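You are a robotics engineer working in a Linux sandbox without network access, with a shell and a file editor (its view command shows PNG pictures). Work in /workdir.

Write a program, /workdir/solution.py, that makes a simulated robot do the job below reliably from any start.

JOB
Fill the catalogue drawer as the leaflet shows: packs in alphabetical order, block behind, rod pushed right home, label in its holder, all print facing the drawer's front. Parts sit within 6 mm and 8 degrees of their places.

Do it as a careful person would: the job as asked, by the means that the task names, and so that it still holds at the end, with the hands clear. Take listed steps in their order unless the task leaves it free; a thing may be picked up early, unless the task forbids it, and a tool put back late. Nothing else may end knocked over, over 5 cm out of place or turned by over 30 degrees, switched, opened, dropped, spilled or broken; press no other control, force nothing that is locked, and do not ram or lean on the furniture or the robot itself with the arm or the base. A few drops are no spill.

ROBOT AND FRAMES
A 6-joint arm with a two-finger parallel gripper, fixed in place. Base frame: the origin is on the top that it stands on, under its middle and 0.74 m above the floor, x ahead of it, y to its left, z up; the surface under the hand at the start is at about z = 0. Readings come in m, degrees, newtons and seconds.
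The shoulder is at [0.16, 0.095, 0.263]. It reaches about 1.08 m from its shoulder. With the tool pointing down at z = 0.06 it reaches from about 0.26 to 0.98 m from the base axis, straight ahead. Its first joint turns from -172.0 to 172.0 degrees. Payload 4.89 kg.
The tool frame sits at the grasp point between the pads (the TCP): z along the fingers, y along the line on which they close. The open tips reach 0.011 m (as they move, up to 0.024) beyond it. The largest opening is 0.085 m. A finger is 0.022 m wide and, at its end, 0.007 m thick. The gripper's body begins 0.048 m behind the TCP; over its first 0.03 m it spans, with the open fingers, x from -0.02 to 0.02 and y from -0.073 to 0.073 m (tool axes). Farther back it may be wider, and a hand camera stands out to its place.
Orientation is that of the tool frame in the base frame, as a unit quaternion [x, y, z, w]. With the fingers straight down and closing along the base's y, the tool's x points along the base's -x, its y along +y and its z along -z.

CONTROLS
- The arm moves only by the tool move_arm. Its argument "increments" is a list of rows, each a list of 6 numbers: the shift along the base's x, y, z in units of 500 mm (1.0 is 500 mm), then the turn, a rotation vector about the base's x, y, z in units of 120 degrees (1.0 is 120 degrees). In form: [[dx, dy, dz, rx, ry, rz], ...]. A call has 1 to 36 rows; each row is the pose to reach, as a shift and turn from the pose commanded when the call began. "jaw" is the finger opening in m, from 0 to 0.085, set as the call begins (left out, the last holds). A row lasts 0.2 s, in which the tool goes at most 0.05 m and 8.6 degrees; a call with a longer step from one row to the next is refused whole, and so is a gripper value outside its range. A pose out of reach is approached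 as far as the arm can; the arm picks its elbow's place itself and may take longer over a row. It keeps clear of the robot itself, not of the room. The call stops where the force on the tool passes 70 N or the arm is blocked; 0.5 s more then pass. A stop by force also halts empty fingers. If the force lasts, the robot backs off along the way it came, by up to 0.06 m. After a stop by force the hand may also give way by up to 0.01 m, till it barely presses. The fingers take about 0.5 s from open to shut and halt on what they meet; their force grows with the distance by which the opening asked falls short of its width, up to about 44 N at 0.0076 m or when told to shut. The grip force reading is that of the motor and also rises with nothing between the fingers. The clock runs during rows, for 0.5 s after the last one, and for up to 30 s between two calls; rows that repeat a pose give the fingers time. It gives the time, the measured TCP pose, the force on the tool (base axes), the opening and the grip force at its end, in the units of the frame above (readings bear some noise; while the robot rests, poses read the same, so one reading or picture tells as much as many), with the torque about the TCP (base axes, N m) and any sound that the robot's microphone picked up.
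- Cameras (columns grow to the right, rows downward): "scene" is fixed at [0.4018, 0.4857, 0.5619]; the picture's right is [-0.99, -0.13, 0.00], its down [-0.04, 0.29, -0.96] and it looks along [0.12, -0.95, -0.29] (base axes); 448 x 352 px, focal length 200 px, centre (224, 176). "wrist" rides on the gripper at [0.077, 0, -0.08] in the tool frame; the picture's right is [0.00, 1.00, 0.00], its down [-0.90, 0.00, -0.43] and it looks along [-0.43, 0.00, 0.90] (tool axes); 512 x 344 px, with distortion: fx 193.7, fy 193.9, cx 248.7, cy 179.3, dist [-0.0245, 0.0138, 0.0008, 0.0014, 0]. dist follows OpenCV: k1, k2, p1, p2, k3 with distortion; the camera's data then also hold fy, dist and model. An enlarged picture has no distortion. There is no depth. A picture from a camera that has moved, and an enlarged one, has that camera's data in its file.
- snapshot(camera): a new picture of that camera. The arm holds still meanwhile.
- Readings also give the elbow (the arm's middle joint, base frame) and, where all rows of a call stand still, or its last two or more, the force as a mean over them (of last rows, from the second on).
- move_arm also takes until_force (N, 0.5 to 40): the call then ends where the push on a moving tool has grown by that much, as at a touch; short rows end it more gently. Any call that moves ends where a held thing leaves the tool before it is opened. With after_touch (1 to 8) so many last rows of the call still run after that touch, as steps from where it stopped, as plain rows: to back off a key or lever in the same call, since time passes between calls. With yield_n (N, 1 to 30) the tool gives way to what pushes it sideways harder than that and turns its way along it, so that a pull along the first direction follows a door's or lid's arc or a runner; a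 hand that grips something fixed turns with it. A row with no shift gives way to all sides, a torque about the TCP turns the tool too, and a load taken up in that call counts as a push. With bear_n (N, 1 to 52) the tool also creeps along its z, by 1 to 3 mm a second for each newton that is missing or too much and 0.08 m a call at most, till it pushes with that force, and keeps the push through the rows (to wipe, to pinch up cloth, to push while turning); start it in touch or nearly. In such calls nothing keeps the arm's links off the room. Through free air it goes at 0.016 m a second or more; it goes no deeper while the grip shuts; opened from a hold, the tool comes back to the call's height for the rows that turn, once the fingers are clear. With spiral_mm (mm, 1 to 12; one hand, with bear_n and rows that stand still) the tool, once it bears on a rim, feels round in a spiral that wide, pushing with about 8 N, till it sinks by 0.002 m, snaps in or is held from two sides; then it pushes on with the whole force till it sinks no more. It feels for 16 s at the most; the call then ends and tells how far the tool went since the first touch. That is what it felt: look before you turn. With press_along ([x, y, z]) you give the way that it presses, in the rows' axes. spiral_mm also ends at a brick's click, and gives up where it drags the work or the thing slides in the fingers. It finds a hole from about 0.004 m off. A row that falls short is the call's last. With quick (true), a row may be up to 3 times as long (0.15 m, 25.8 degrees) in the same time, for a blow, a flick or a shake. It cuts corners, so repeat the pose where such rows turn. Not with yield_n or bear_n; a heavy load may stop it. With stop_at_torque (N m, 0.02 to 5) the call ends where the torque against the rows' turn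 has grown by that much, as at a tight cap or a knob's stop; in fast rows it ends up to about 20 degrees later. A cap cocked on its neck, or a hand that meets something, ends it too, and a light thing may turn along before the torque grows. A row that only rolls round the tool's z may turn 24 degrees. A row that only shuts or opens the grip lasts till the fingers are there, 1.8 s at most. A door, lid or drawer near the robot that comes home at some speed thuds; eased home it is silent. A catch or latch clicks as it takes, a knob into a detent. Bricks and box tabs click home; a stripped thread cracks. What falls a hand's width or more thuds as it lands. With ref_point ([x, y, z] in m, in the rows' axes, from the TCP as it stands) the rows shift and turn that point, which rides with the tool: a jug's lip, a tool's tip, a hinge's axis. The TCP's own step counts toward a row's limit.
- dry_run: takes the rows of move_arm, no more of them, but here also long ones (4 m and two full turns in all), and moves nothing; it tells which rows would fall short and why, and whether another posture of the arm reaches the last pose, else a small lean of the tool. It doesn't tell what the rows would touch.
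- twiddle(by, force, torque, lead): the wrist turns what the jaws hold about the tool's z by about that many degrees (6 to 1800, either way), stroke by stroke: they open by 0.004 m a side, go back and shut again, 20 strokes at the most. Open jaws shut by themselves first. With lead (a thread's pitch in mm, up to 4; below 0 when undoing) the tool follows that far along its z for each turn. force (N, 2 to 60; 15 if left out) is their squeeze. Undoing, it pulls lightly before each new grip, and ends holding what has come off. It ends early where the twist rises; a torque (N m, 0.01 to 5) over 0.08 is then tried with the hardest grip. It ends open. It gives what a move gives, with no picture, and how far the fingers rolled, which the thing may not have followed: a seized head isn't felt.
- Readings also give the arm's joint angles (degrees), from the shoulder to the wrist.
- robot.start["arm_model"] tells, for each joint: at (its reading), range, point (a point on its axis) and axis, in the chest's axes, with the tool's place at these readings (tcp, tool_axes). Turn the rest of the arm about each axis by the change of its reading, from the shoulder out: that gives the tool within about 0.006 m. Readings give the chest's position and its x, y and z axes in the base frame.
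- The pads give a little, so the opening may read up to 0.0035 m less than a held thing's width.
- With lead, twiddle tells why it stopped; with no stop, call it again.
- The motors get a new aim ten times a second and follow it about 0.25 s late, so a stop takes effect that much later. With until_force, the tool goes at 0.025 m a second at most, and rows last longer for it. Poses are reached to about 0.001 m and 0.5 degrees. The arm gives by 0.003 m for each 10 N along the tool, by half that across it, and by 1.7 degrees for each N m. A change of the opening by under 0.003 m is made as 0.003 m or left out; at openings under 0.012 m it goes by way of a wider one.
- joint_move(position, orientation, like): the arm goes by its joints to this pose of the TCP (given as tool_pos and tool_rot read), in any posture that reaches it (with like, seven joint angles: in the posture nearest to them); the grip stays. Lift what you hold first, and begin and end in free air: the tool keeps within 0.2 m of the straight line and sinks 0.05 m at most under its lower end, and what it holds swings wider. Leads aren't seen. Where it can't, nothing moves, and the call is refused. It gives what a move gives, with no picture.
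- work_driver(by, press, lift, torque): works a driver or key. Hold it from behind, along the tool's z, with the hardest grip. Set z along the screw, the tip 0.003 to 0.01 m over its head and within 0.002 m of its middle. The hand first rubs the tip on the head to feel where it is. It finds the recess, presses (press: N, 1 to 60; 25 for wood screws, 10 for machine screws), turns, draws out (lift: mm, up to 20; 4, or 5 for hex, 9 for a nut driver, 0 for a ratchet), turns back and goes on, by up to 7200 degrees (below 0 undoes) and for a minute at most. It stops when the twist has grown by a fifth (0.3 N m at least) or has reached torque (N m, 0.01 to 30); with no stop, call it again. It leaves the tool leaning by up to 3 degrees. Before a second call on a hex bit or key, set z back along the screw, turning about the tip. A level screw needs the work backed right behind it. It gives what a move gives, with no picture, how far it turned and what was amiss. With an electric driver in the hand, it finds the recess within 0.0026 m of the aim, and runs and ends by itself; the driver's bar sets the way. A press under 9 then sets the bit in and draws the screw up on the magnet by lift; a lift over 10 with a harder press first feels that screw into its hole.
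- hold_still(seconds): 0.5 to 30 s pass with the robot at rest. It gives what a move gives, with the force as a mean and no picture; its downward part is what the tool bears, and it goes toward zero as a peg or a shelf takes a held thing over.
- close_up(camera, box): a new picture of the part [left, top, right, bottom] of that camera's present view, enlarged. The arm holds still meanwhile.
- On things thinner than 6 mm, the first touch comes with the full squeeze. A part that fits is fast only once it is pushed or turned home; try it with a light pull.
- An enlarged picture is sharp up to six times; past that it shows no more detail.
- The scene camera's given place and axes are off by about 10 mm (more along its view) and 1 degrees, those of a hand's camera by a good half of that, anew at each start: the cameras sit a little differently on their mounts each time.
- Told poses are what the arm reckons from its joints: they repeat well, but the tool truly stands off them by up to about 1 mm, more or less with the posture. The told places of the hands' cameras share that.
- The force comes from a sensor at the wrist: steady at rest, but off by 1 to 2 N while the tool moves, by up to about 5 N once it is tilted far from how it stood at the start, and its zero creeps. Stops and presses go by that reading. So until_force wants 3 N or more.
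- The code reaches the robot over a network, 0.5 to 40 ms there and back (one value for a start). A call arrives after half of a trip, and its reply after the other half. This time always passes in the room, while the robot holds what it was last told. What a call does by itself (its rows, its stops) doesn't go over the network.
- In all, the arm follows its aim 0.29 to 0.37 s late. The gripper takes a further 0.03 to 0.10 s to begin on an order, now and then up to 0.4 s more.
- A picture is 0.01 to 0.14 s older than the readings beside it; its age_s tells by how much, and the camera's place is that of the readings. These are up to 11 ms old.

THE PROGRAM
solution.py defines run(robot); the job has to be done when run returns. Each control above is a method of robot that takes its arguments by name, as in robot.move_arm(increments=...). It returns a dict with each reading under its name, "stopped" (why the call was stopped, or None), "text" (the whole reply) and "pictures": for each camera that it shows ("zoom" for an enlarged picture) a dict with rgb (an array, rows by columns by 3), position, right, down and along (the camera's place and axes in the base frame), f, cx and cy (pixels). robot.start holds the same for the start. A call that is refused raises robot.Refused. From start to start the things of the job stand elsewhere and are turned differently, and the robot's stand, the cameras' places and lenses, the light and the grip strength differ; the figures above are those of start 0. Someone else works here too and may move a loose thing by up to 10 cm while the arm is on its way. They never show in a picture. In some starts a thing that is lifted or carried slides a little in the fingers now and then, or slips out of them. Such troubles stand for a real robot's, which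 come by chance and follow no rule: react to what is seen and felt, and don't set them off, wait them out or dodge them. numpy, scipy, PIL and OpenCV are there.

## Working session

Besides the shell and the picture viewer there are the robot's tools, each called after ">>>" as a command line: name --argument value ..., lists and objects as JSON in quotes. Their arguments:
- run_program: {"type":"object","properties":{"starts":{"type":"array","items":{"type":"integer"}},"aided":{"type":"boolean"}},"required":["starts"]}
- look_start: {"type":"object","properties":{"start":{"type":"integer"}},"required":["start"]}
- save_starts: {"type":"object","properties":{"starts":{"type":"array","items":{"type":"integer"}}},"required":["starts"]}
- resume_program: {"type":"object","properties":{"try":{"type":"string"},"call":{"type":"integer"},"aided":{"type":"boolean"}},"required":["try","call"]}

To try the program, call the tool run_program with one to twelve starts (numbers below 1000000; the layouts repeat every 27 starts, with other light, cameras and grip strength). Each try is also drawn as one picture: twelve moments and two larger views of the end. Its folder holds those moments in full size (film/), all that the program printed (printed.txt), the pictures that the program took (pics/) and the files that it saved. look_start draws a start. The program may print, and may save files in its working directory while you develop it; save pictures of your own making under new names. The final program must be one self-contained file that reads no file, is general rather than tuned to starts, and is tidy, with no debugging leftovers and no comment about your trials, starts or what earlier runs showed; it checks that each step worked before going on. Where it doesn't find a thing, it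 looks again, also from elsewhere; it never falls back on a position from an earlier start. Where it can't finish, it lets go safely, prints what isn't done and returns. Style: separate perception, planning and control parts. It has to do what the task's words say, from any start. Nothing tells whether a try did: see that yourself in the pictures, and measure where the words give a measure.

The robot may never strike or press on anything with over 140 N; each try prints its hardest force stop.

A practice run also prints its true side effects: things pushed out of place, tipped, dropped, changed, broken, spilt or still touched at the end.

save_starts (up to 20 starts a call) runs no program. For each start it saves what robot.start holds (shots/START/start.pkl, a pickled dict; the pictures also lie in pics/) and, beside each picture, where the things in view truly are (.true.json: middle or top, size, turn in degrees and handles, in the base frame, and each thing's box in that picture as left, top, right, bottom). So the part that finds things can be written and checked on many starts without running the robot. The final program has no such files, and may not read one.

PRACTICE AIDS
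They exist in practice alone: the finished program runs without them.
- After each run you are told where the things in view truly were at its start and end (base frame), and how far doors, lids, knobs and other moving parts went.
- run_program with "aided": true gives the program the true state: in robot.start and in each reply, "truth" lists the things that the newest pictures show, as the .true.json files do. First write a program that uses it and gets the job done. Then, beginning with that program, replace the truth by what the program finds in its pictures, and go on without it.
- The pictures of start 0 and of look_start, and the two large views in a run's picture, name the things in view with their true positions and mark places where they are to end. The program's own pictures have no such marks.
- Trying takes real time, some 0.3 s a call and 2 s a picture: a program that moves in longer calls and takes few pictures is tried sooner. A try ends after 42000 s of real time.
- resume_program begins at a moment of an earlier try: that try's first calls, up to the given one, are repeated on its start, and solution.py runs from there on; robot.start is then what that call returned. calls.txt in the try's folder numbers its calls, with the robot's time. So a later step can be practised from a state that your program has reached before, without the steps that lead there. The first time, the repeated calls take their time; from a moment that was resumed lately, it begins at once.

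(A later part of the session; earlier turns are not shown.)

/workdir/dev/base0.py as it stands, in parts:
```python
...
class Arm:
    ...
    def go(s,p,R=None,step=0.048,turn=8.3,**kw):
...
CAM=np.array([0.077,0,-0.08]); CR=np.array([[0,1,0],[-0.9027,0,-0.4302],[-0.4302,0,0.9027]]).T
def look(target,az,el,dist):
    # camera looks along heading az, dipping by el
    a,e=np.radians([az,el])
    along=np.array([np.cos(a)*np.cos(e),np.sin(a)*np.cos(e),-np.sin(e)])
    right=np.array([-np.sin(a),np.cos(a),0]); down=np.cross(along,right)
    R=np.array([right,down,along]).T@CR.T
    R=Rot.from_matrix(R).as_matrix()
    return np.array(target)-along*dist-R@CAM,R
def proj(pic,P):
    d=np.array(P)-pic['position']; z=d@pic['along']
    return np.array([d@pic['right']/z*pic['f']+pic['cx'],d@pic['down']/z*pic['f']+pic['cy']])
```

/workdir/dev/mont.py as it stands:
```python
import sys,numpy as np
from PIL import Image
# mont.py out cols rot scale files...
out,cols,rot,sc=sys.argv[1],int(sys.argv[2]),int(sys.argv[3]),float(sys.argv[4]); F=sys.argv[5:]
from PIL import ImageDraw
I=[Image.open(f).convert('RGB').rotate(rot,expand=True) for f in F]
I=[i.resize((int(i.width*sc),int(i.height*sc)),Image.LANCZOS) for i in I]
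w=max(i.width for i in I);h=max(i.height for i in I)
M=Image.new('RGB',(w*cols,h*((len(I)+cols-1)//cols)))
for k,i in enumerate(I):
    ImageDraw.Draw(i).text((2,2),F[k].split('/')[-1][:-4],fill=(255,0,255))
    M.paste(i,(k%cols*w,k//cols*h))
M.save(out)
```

View /workdir/pics/m.png

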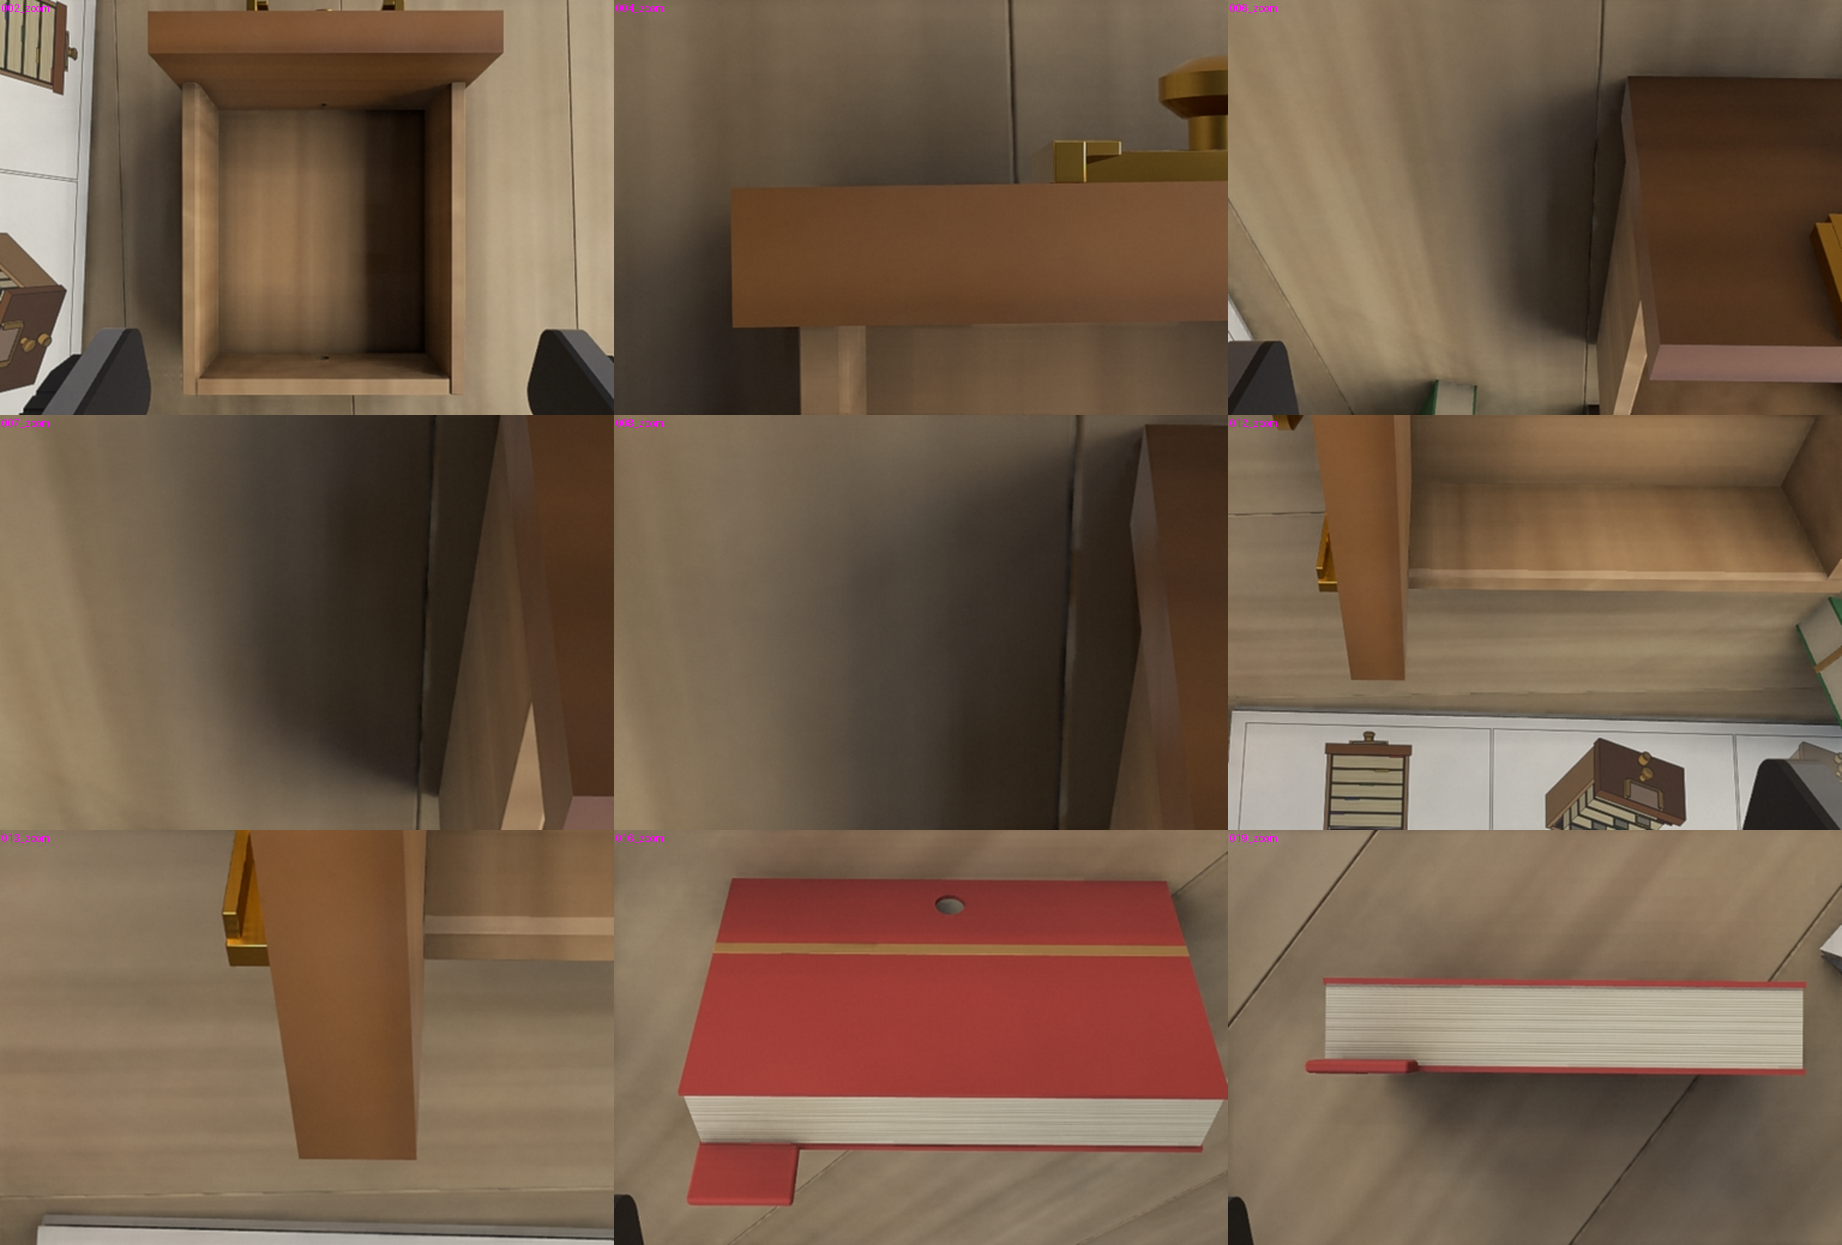

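View /workdir/pics/m2.png

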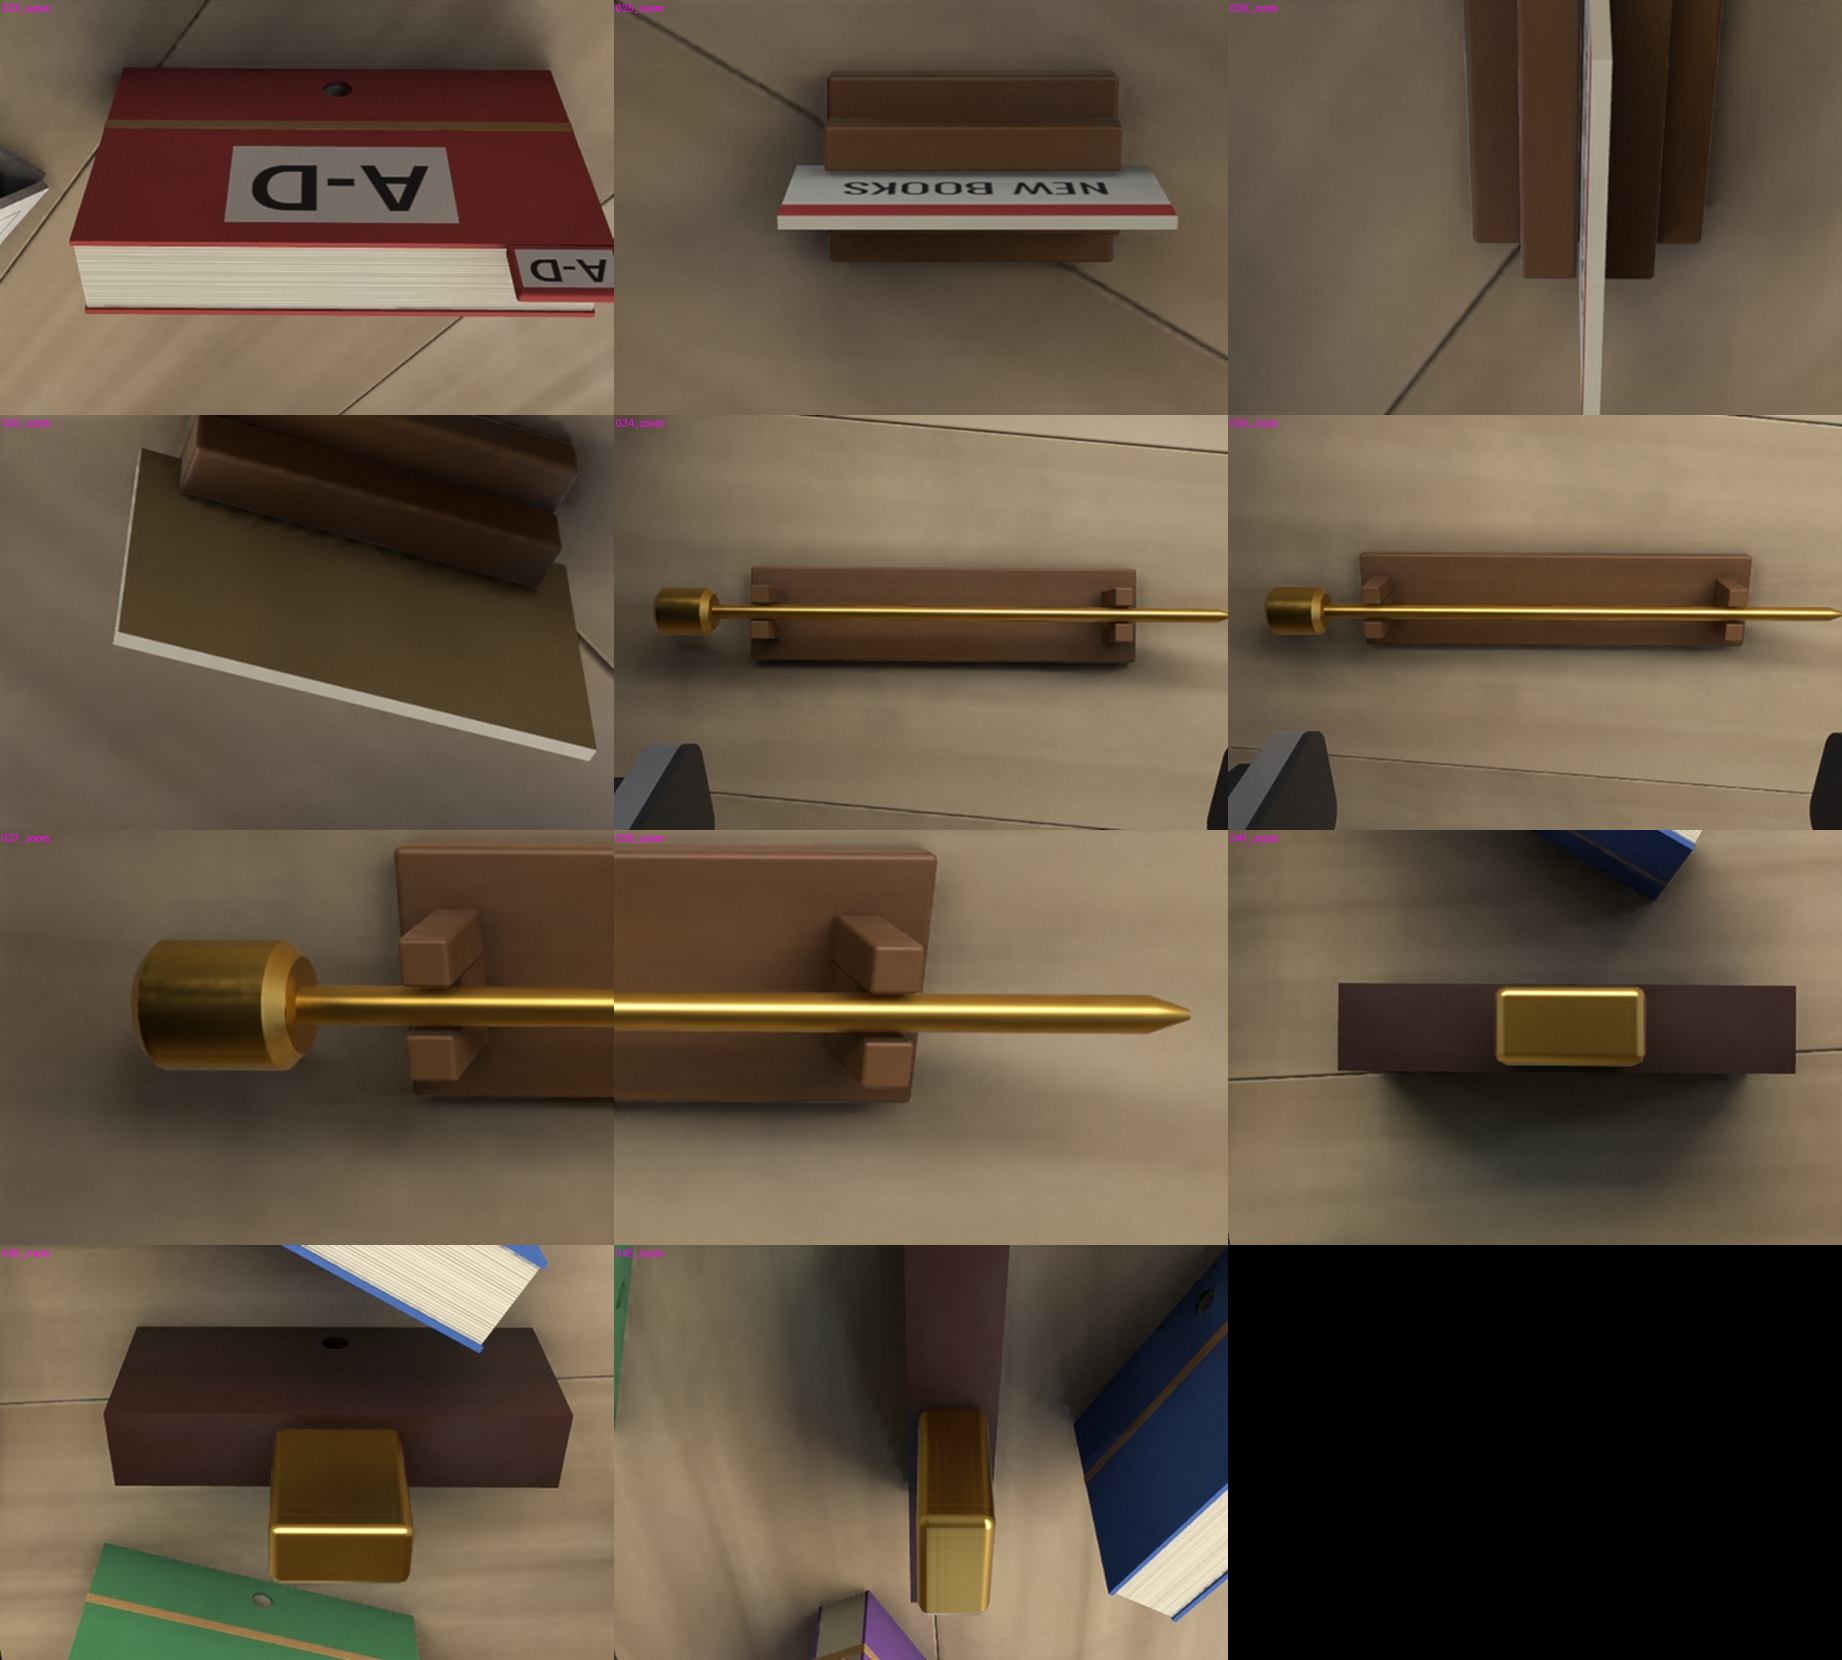

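```bash
cd /workdir; cat >> dev/base0.py <<'E'
def zoom(robot,A,P,half):
    R=Rot.from_quat(A.last['tool_rot']).as_matrix(); C=R@CR
    pic=dict(position=np.array(A.last['tool_pos'])+R@CAM,right=C[:,0],down=C[:,1],along=C[:,2],f=193.7,cx=248.7,cy=179.3)
    u,v=proj(pic,P); h=half/((np.array(P)-pic['position'])@pic['along'])*193.7
    box=[max(0,u-h),max(0,v-h*.67),min(512,u+h),min(344,v+h*.67)]
    return robot.close_up(camera='wrist',box=[int(b) for b in box])
def szoom(robot,P,half):
    pic=robot.start['pictures']['scene']
    u,v=proj(pic,P); h=half/((np.array(P)-pic['position'])@pic['along'])*pic['f']
    box=[max(0,u-h),max(0,v-h*.78),min(448,u+h),min(352,v+h*.78)]
    return robot.close_up(camera='scene',box=[int(b) for b in box])
def truth(robot,name):
    for c in ('scene','wrist'):
        for t in robot.snapshot(camera=c)['truth']:
            if name in t['name']: return np.array(t['centre']),t['yaw']
def down(az,pitch=0,roll=0):
    return (Rot.from_euler('z',az,degrees=True)*Rot.from_quat([0,1,0,0])*Rot.from_euler('yx',[pitch,roll],degrees=True)).as_matrix()
def Rz(a): return Rot.from_euler('z',a,degrees=True).as_matrix()
E
cat dev/base0.py - > solution.py <<'E'
def run(robot):
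    A=Arm(robot)
    A.go(*look([0.468,-0.333,0.09],-2,90,0.16),jaw=0.085)
    robot.hold_still(seconds=2)
    D,yaw=truth(robot,'oak'); az=yaw+90; D0=D*[1,1,0]
    W=lambda *p: D0+Rz(yaw)@p
    A.go(*look(D,az,90,0.28)); zoom(robot,A,D,0.19)
    A.go(*look(D,az-90,90,0.28)); zoom(robot,A,D,0.14)
    A.go(*look(D,az-90,45,0.28)); zoom(robot,A,D,0.14)
    A.go(*look(W(0,-.08,.05),az-90,40,0.25)); zoom(robot,A,W(0,-.08,.05),0.06)
    A.go(*look(D,az-45,70,0.3));
    A.go(*look(D,az+90,90,0.28)); zoom(robot,A,D,0.14)
    A.go(*look(D,az+120,65,0.3)); zoom(robot,A,D,0.16)
    A.go(*look(W(0,-.08,.09),az,90,0.16)); zoom(robot,A,W(0,-.08,.09),0.04)
    A.go(*look(W(0,-.08,.05),az,30,0.21)); zoom(robot,A,W(0,-.08,.05),0.09); zoom(robot,A,W(0,-.08,.07),0.04); zoom(robot,A,W(0,-.08,.028),0.04)
    A.go(*look(D,az,70,0.3));
    A.go([0.48,0.12,0.3],down(0))
    szoom(robot,A.p+[0,0,.07],0.14)
    A.go([0.48,0.12,0.45],down(0))
    szoom(robot,A.p+[0,0,.06],0.12)
    A.go([0.48,0.12,0.45],down(90))
    szoom(robot,A.p+[0,0,.06],0.12)
    A.go(A.p,jaw=0.024);robot.hold_still(seconds=1)
    szoom(robot,A.p+[0,0,.03],0.08);robot.snapshot(camera='wrist')
    A.go(A.p,jaw=0.0);robot.hold_still(seconds=1);robot.snapshot(camera='wrist')
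    A.go([0.45,0.0,0.3],down(140),jaw=0.085)
    A.go(*look([0.06,0,0.1],155,35,0.5));robot.snapshot(camera='wrist')
    A.go([0.45,0.0,0.3],down(90),jaw=0.085)
    A.go(*look([0.4,0.48,0.4],95,5,0.55));robot.snapshot(camera='wrist')
E
```

```text
(no output)
```

>>> run_program --starts '[0]' --aided true

```text
start 0: the program ran to its end; ended at 49 s after 42 calls; force stops 0; side effects: none; picture: runs/006_start0/film.png
truly, at the start (base frame, m): oak catalogue drawer middle [0.544, -0.336, 0.048], turned -92.0 degrees; red card pack middle [0.288, -0.414, 0.046], turned -53.0 degrees; yellow card pack middle [0.765, -0.104, 0.046], turned 139.0 degrees; green card pack middle [0.744, -0.415, 0.046], turned -21.0 degrees; blue card pack middle [0.766, -0.223, 0.046], turned 147.0 degrees; purple card pack middle [0.955, -0.332, 0.046], turned -156.0 degrees; follower block middle [0.779, -0.309, 0.048], turned 177.0 degrees; brass card rod middle [0.254, -0.103, 0.02], turned -85.0 degrees; drawer label middle [0.151, -0.313, 0.022], turned -149.0 degrees; catalogue leaflet middle [0.567, -0.581, 0.133], turned 176.0 degrees; rod rest middle [0.254, -0.103, 0.012], turned -175.0 degrees
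truly, at the end (base frame, m): oak catalogue drawer middle [0.544, -0.336, 0.048], turned -92.0 degrees; red card pack middle [0.288, -0.414, 0.046], turned -53.0 degrees; yellow card pack middle [0.765, -0.104, 0.046], turned 139.0 degrees; green card pack middle [0.744, -0.415, 0.046], turned -21.0 degrees; blue card pack middle [0.766, -0.223, 0.046], turned 147.0 degrees; purple card pack middle [0.955, -0.332, 0.046], turned -156.0 degrees; follower block middle [0.779, -0.309, 0.048], turned 177.0 degrees; brass card rod middle [0.254, -0.103, 0.02], turned -85.0 degrees; drawer label middle [0.151, -0.313, 0.022], turned -149.0 degrees
short [ 0.33475109 -0.12811854  0.35511151] clock: 44.5
tool_pos: [0.4077, -0.0473, 0.3211]
tool_rot: [0.951, -0.295, -0.094, -0.019]
force: [0.0, 0.0, -0.1]
moment: [0.01, 0.01, -0.01]
finger_gap: 0.0851
grasp_force: 0.0
joint angles: [-30.0, -14.6, 0.0, 118.8, 93.2, 90.2, -175.5]
elbow: [-0.029, 0.0599, 0.6739]
out of reach, approached as far as the arm can: row 2 (row 2: joint 6 at its end (1 is at the shoulder); short by 0.024 m and 4.0 degrees)
joints allow a turn about the tool's z of: [350.0, 0.0]
chest position: [0.0002, 0.0001, 0.263]
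chest axes: [[1.0, -0.0001, 0.0], [0.0001, 1.0, 0.0], [0.0, 0.0, 1.0]]
```

```bash
cd /workdir; P=runs/006_start0/pics; F=($(ls $P/*zoom.png)); python3 dev/mont.py pics/m.png 3 0 1.2 ${F[@]:0:4} ${F[@]:5:5};  W=($(ls $P/*wrist.png)); python3 dev/mont.py pics/m2.png 3 0 1.2 ${F[@]:11:12} ${W[@]:1}
```

```text
(no output)
```

View /workdir/pics/m.png

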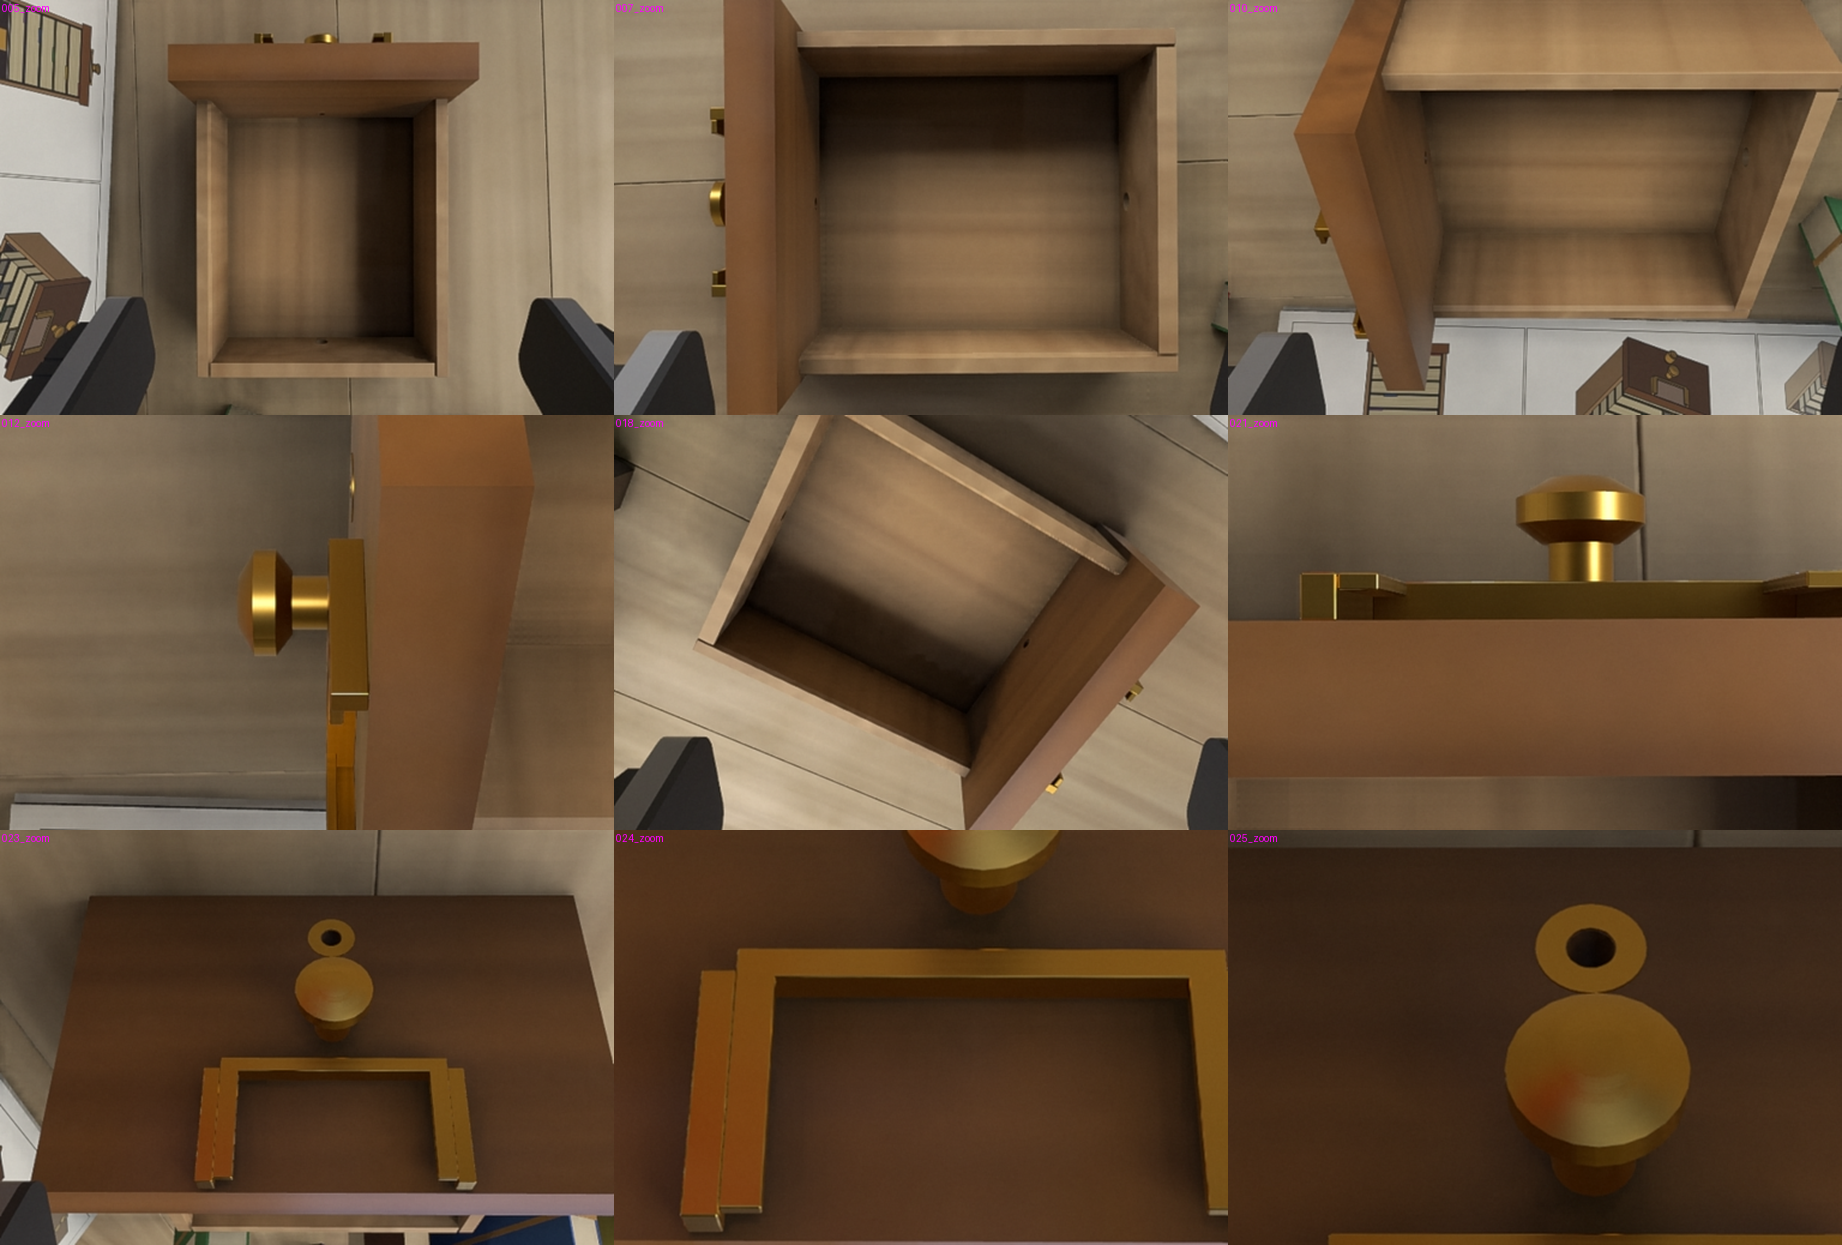

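View /workdir/pics/m2.png

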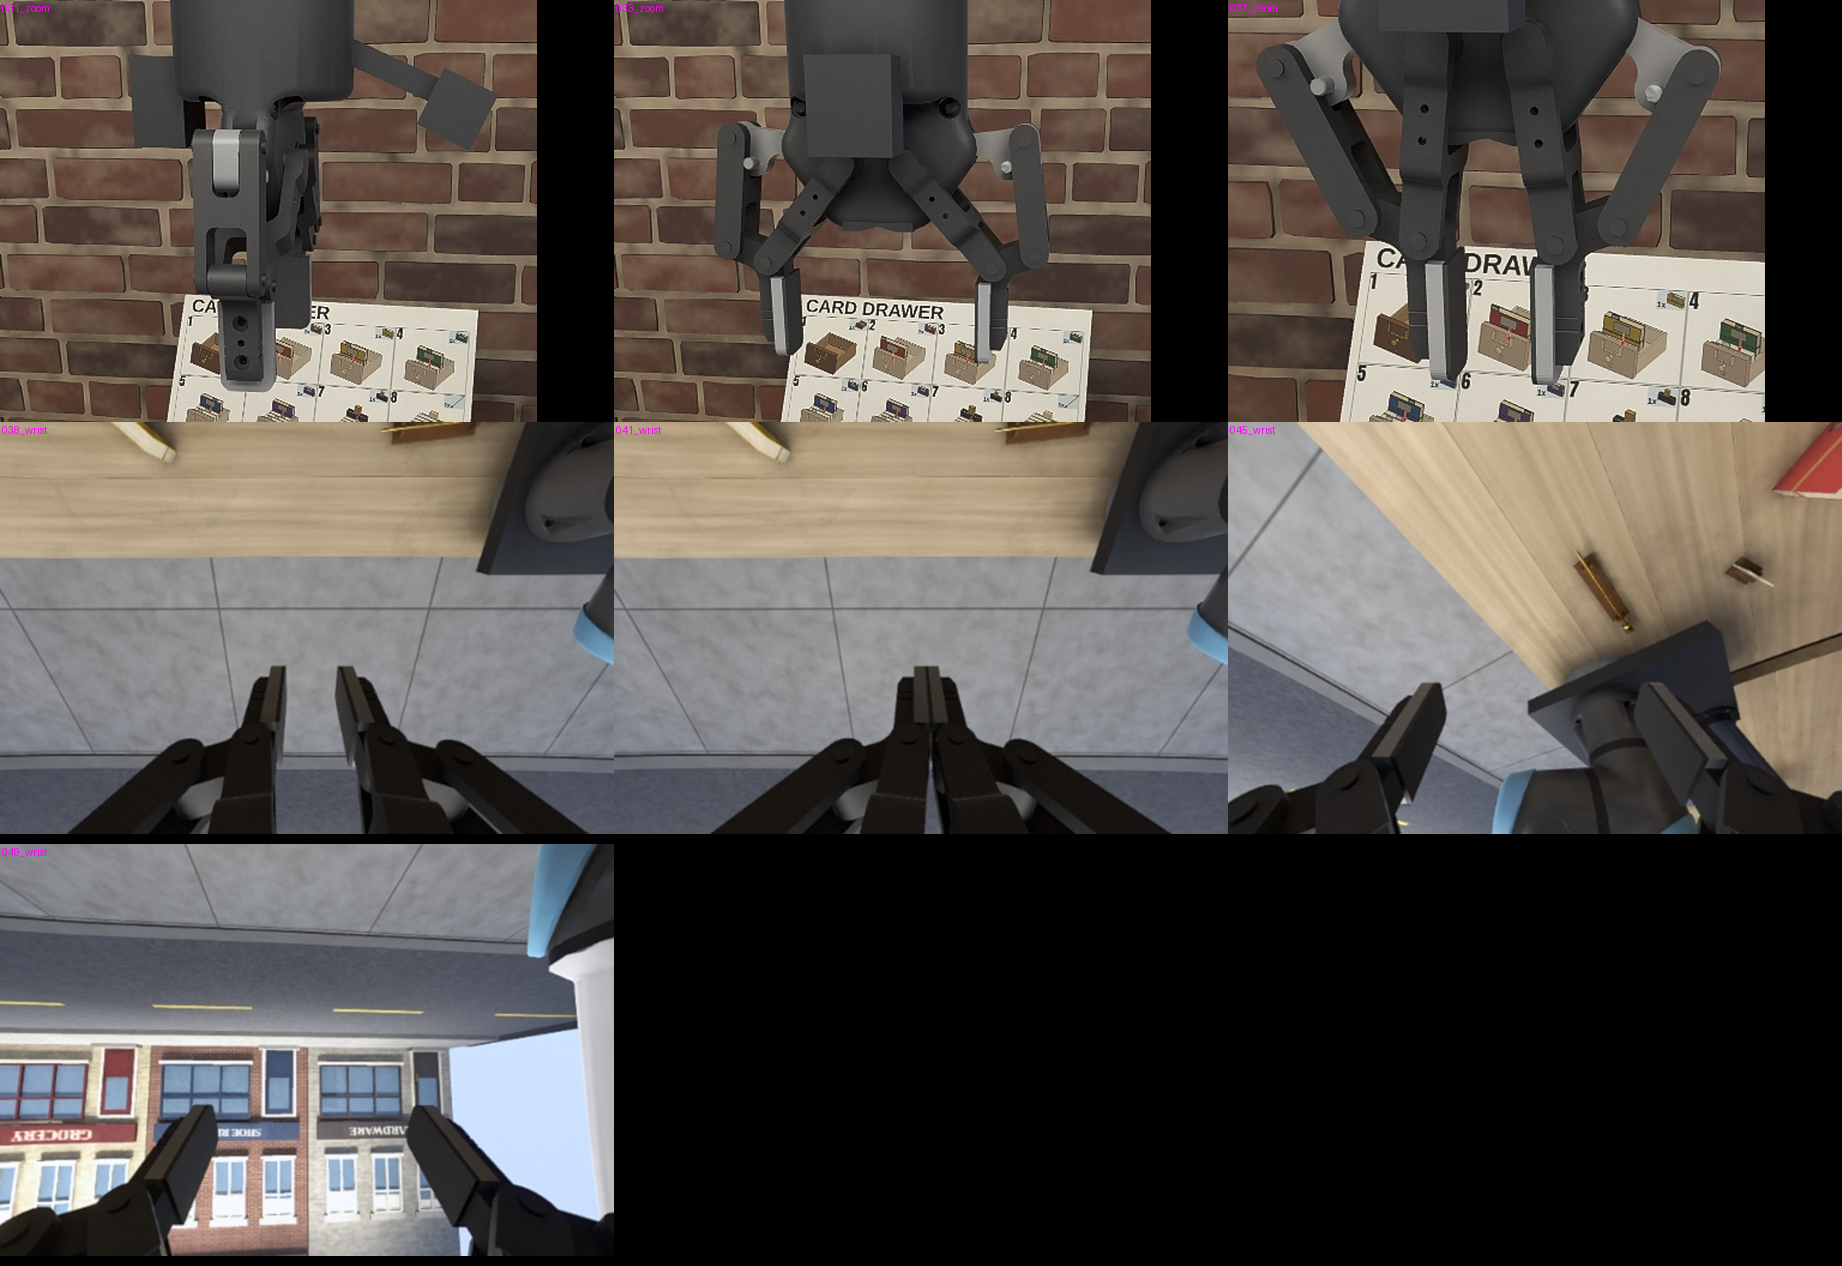

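```bash
cd /workdir; cat > dev/tri.py <<'E'
import json,numpy as np,pickle
from scipy.spatial.transform import Rotation as Rot
from scipy.optimize import least_squares
np.set_printoptions(precision=4,suppress=True,linewidth=200)
for s in range(0,27,4):
    d=pickle.load(open(f'shots/{s}/start.pkl','rb')); w=d['pictures']['wrist']; R=np.array(d['arm_model']['tool_axes']).T
    print(s,R.T@(w['position']-d['tool_pos']),R.T@w['right'],R.T@w['along'],w['cx'],w['cy'],d['arm_model']['point'][0],d['arm_model']['range'][0],d['joint angles'])
def cam(n):
    j=json.load(open(n+'.json')); return np.array(j['position']),np.array([j['right'],j['down'],j['along']]).T,j['f'],j['cx'],j['cy']
P='runs/006_start0/pics/'
T={'005':(0,0),'007':(614,0),'010':(1228,0),'012':(0,415),'018':(614,415),'021':(1228,415),'023':(0,830),'024':(614,830),'025':(1228,830)}
import glob; print([g[-12:-9] for g in sorted(glob.glob(P+'*zoom.png'))])
obs={'ftl':[('005',168,44),('018',1199,606),('010',1385,390)],
 'ftr':[('005',479,42),('010',1295,134),('012',380,487)],
 'btl':[('005',168,81),('018',1171,583),('010',1424,391)],
 'btr':[('005',479,79),('010',1356,134),('012',534,487)],
 'sbl':[('005',198,377),('007',1177,371)],
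 'sbr':[('005',449,376),('007',1175,29),('018',694,649)],
 'sfr':[('005',447,99),('007',798,32),('010',1382,72),('018',963,779)],
 'sfri':[('005',435,99),('007',798,47),('010',1387,89),('018',971,769)],
 'bri':[('007',1157,46),('018',713,645),('010',1817,92)],
 'flfr':[('005',413,117),('007',820,78),('018',967,712)],
 'flbr':[('005',414,336),('007',1117,75),('018',749,605)],
 'fbl':[('023',90,896),('018',1099,522)],
 'hole':[('023',331,938),('025',1591,947),('012',352,486)],
 'hl_out_top':[('021',1301,574),('024',681,1215),('023',195,1182)],
 'hl_in_top':[('021',1336,574),('024',720,1215)],
 'hl_lip':[('021',1378,574),('024',761,1206),('023',232,1178)],
 'hl_back':[('021',1301,619),('024',686,1231)],
 'hl_lipbot':[('021',1407,582),('024',775,977)],
 'hr_out_top':[('012',332,693),('023',476,1183),('005',390,33)],
 'hr_out_bot':[('012',329,539),('023',464,1068)],
 'pull':[('012',238,603),('021',1580,475),('025',1597,1075)],
}
def ray(o,x):
    p,R,f,cx,cy=cam(P+o[0]+'_zoom'); u=(o[1]-T[o[0]][0])/1.2; v=(o[2]-T[o[0]][1])/1.2
    d=R@Rot.from_rotvec(x[3:]).as_matrix()@np.array([(u-cx)/f,(v-cy)/f,1]); return p+R@x[:3],d/np.linalg.norm(d)
def tri(L,x):
    rs=[ray(o,x) for o in L]; A=sum(np.eye(3)-np.outer(d,d) for p,d in rs); b=sum((np.eye(3)-np.outer(d,d))@p for p,d in rs)
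    X=np.linalg.solve(A,b); return X,np.concatenate([(np.eye(3)-np.outer(d,d))@(X-p) for p,d in rs])
r=least_squares(lambda x:np.r_[np.concatenate([tri(L,x)[1] for L in obs.values()])/.0004,x[:3]/.005,x[3:]/.01],np.zeros(6),loss='soft_l1')
print(r.x)
Rz=Rot.from_euler('z',-92,degrees=True).as_matrix()
for k,L in obs.items():
    X,e=tri(L,r.x); print(k,np.round(1000*Rz.T@(X-[.544,-.336,0]),1),round(1000*np.abs(e).max(),1))
E
python3 dev/tri.py
```

```text
0 [ 0.0774  0.0009 -0.0805] [ 0.0002  1.     -0.0013] [-0.4302  0.0013  0.9027] 248.7 179.3 [0.06, 0.0, 0.0] [-170.0, 170.0] [-46.5, 5.9, 0.0, 106.7, 112.6, 90.0, -46.5]
4 [ 0.0776  0.0008 -0.0811] [-0.0004  1.      0.0001] [-0.4301 -0.0002  0.9028] 248.7 179.3 [0.06, 0.0, 0.0] [-170.0, 170.0] [77.3, 8.7, 0.0, 93.5, 102.2, 90.0, 77.4]
8 [ 0.0778  0.0009 -0.0809] [ 0.0007  1.     -0.0008] [-0.4295  0.001   0.9031] 248.7 179.3 [0.06, 0.0, 0.0] [-170.0, 170.0] [-0.9, 3.5, 0.0, 113.0, 116.4, 90.0, -0.8]
12 [ 0.0776  0.0007 -0.081 ] [-0.0014  1.      0.0008] [-0.4288 -0.0013  0.9035] 248.7 179.3 [0.06, 0.0, 0.0] [-170.0, 170.0] [21.6, 7.1, 0.0, 100.7, 107.8, 90.0, 21.5]
16 [ 0.0775  0.0011 -0.0808] [-0.0004  1.      0.0002] [-0.4289 -0.0004  0.9033] 248.7 179.3 [0.06, 0.0, 0.0] [-170.0, 170.0] [33.2, -8.2, 0.0, 121.6, 113.4, 90.0, 33.3]
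20 [ 0.0777  0.001  -0.0808] [0.0001 1.     0.0005] [-0.4297 -0.0004  0.903 ] 248.7 179.3 [0.06, 0.0, 0.0] [-170.0, 170.0] [-59.0, 4.2, 0.0, 107.0, 111.4, 90.0, -59.0]
24 [ 0.0776  0.0009 -0.0806] [-0.0005  1.      0.0005] [-0.4289 -0.0007  0.9034] 248.7 179.3 [0.06, 0.0, 0.0] [-170.0, 170.0] [39.9, 17.0, 0.0, 93.7, 110.8, 90.0, 39.9]
['005', '007', '010', '012', '016', '018', '021', '023', '024', '025', '029', '031', '033', '037']
[-0.0049  0.0051  0.0122  0.0058 -0.012   0.0032]
ftl [ 75.8 -78.8  96. ] 0.5
ftr [-76.7 -77.6  97.9] 0.2
btl [ 77.1 -61.2  95.8] 0.8
btr [-76.6 -59.5  97.9] 0.2
sbl [ 84.1 117.9   9.2] 0.1
sbr [-73.   99.6  56.7] 0.5
sfr [-72.9 -59.7  58.6] 0.6
sfri [-65.9 -59.8  58.1] 0.4
bri [-64.7  91.5  58.9] 0.2
flfr [-65.8 -61.5   0.4] 0.3
flbr [-64.2  89.9   6.4] 0.9
fbl [ 78.3 -65.1 -11.3] 2.8
hole [ -0.5 -78.1  17. ] 0.1
hl_out_top [ 33.7 -82.6  95.7] 0.2
hl_in_top [ 29.4 -82.5  95.6] 0.0
hl_lip [ 24.8 -82.6  94.6] 0.2
hl_back [ 33.8 -77.3  95.6] 0.2
hl_lipbot [ 24.7 -82.9  65.4] 0.1
hr_out_top [-34.1 -83.1  96.1] 0.3
hr_out_bot [-34.6 -83.4  65.1] 0.2
pull [ -0.7 -99.8  50.5] 0.7
```

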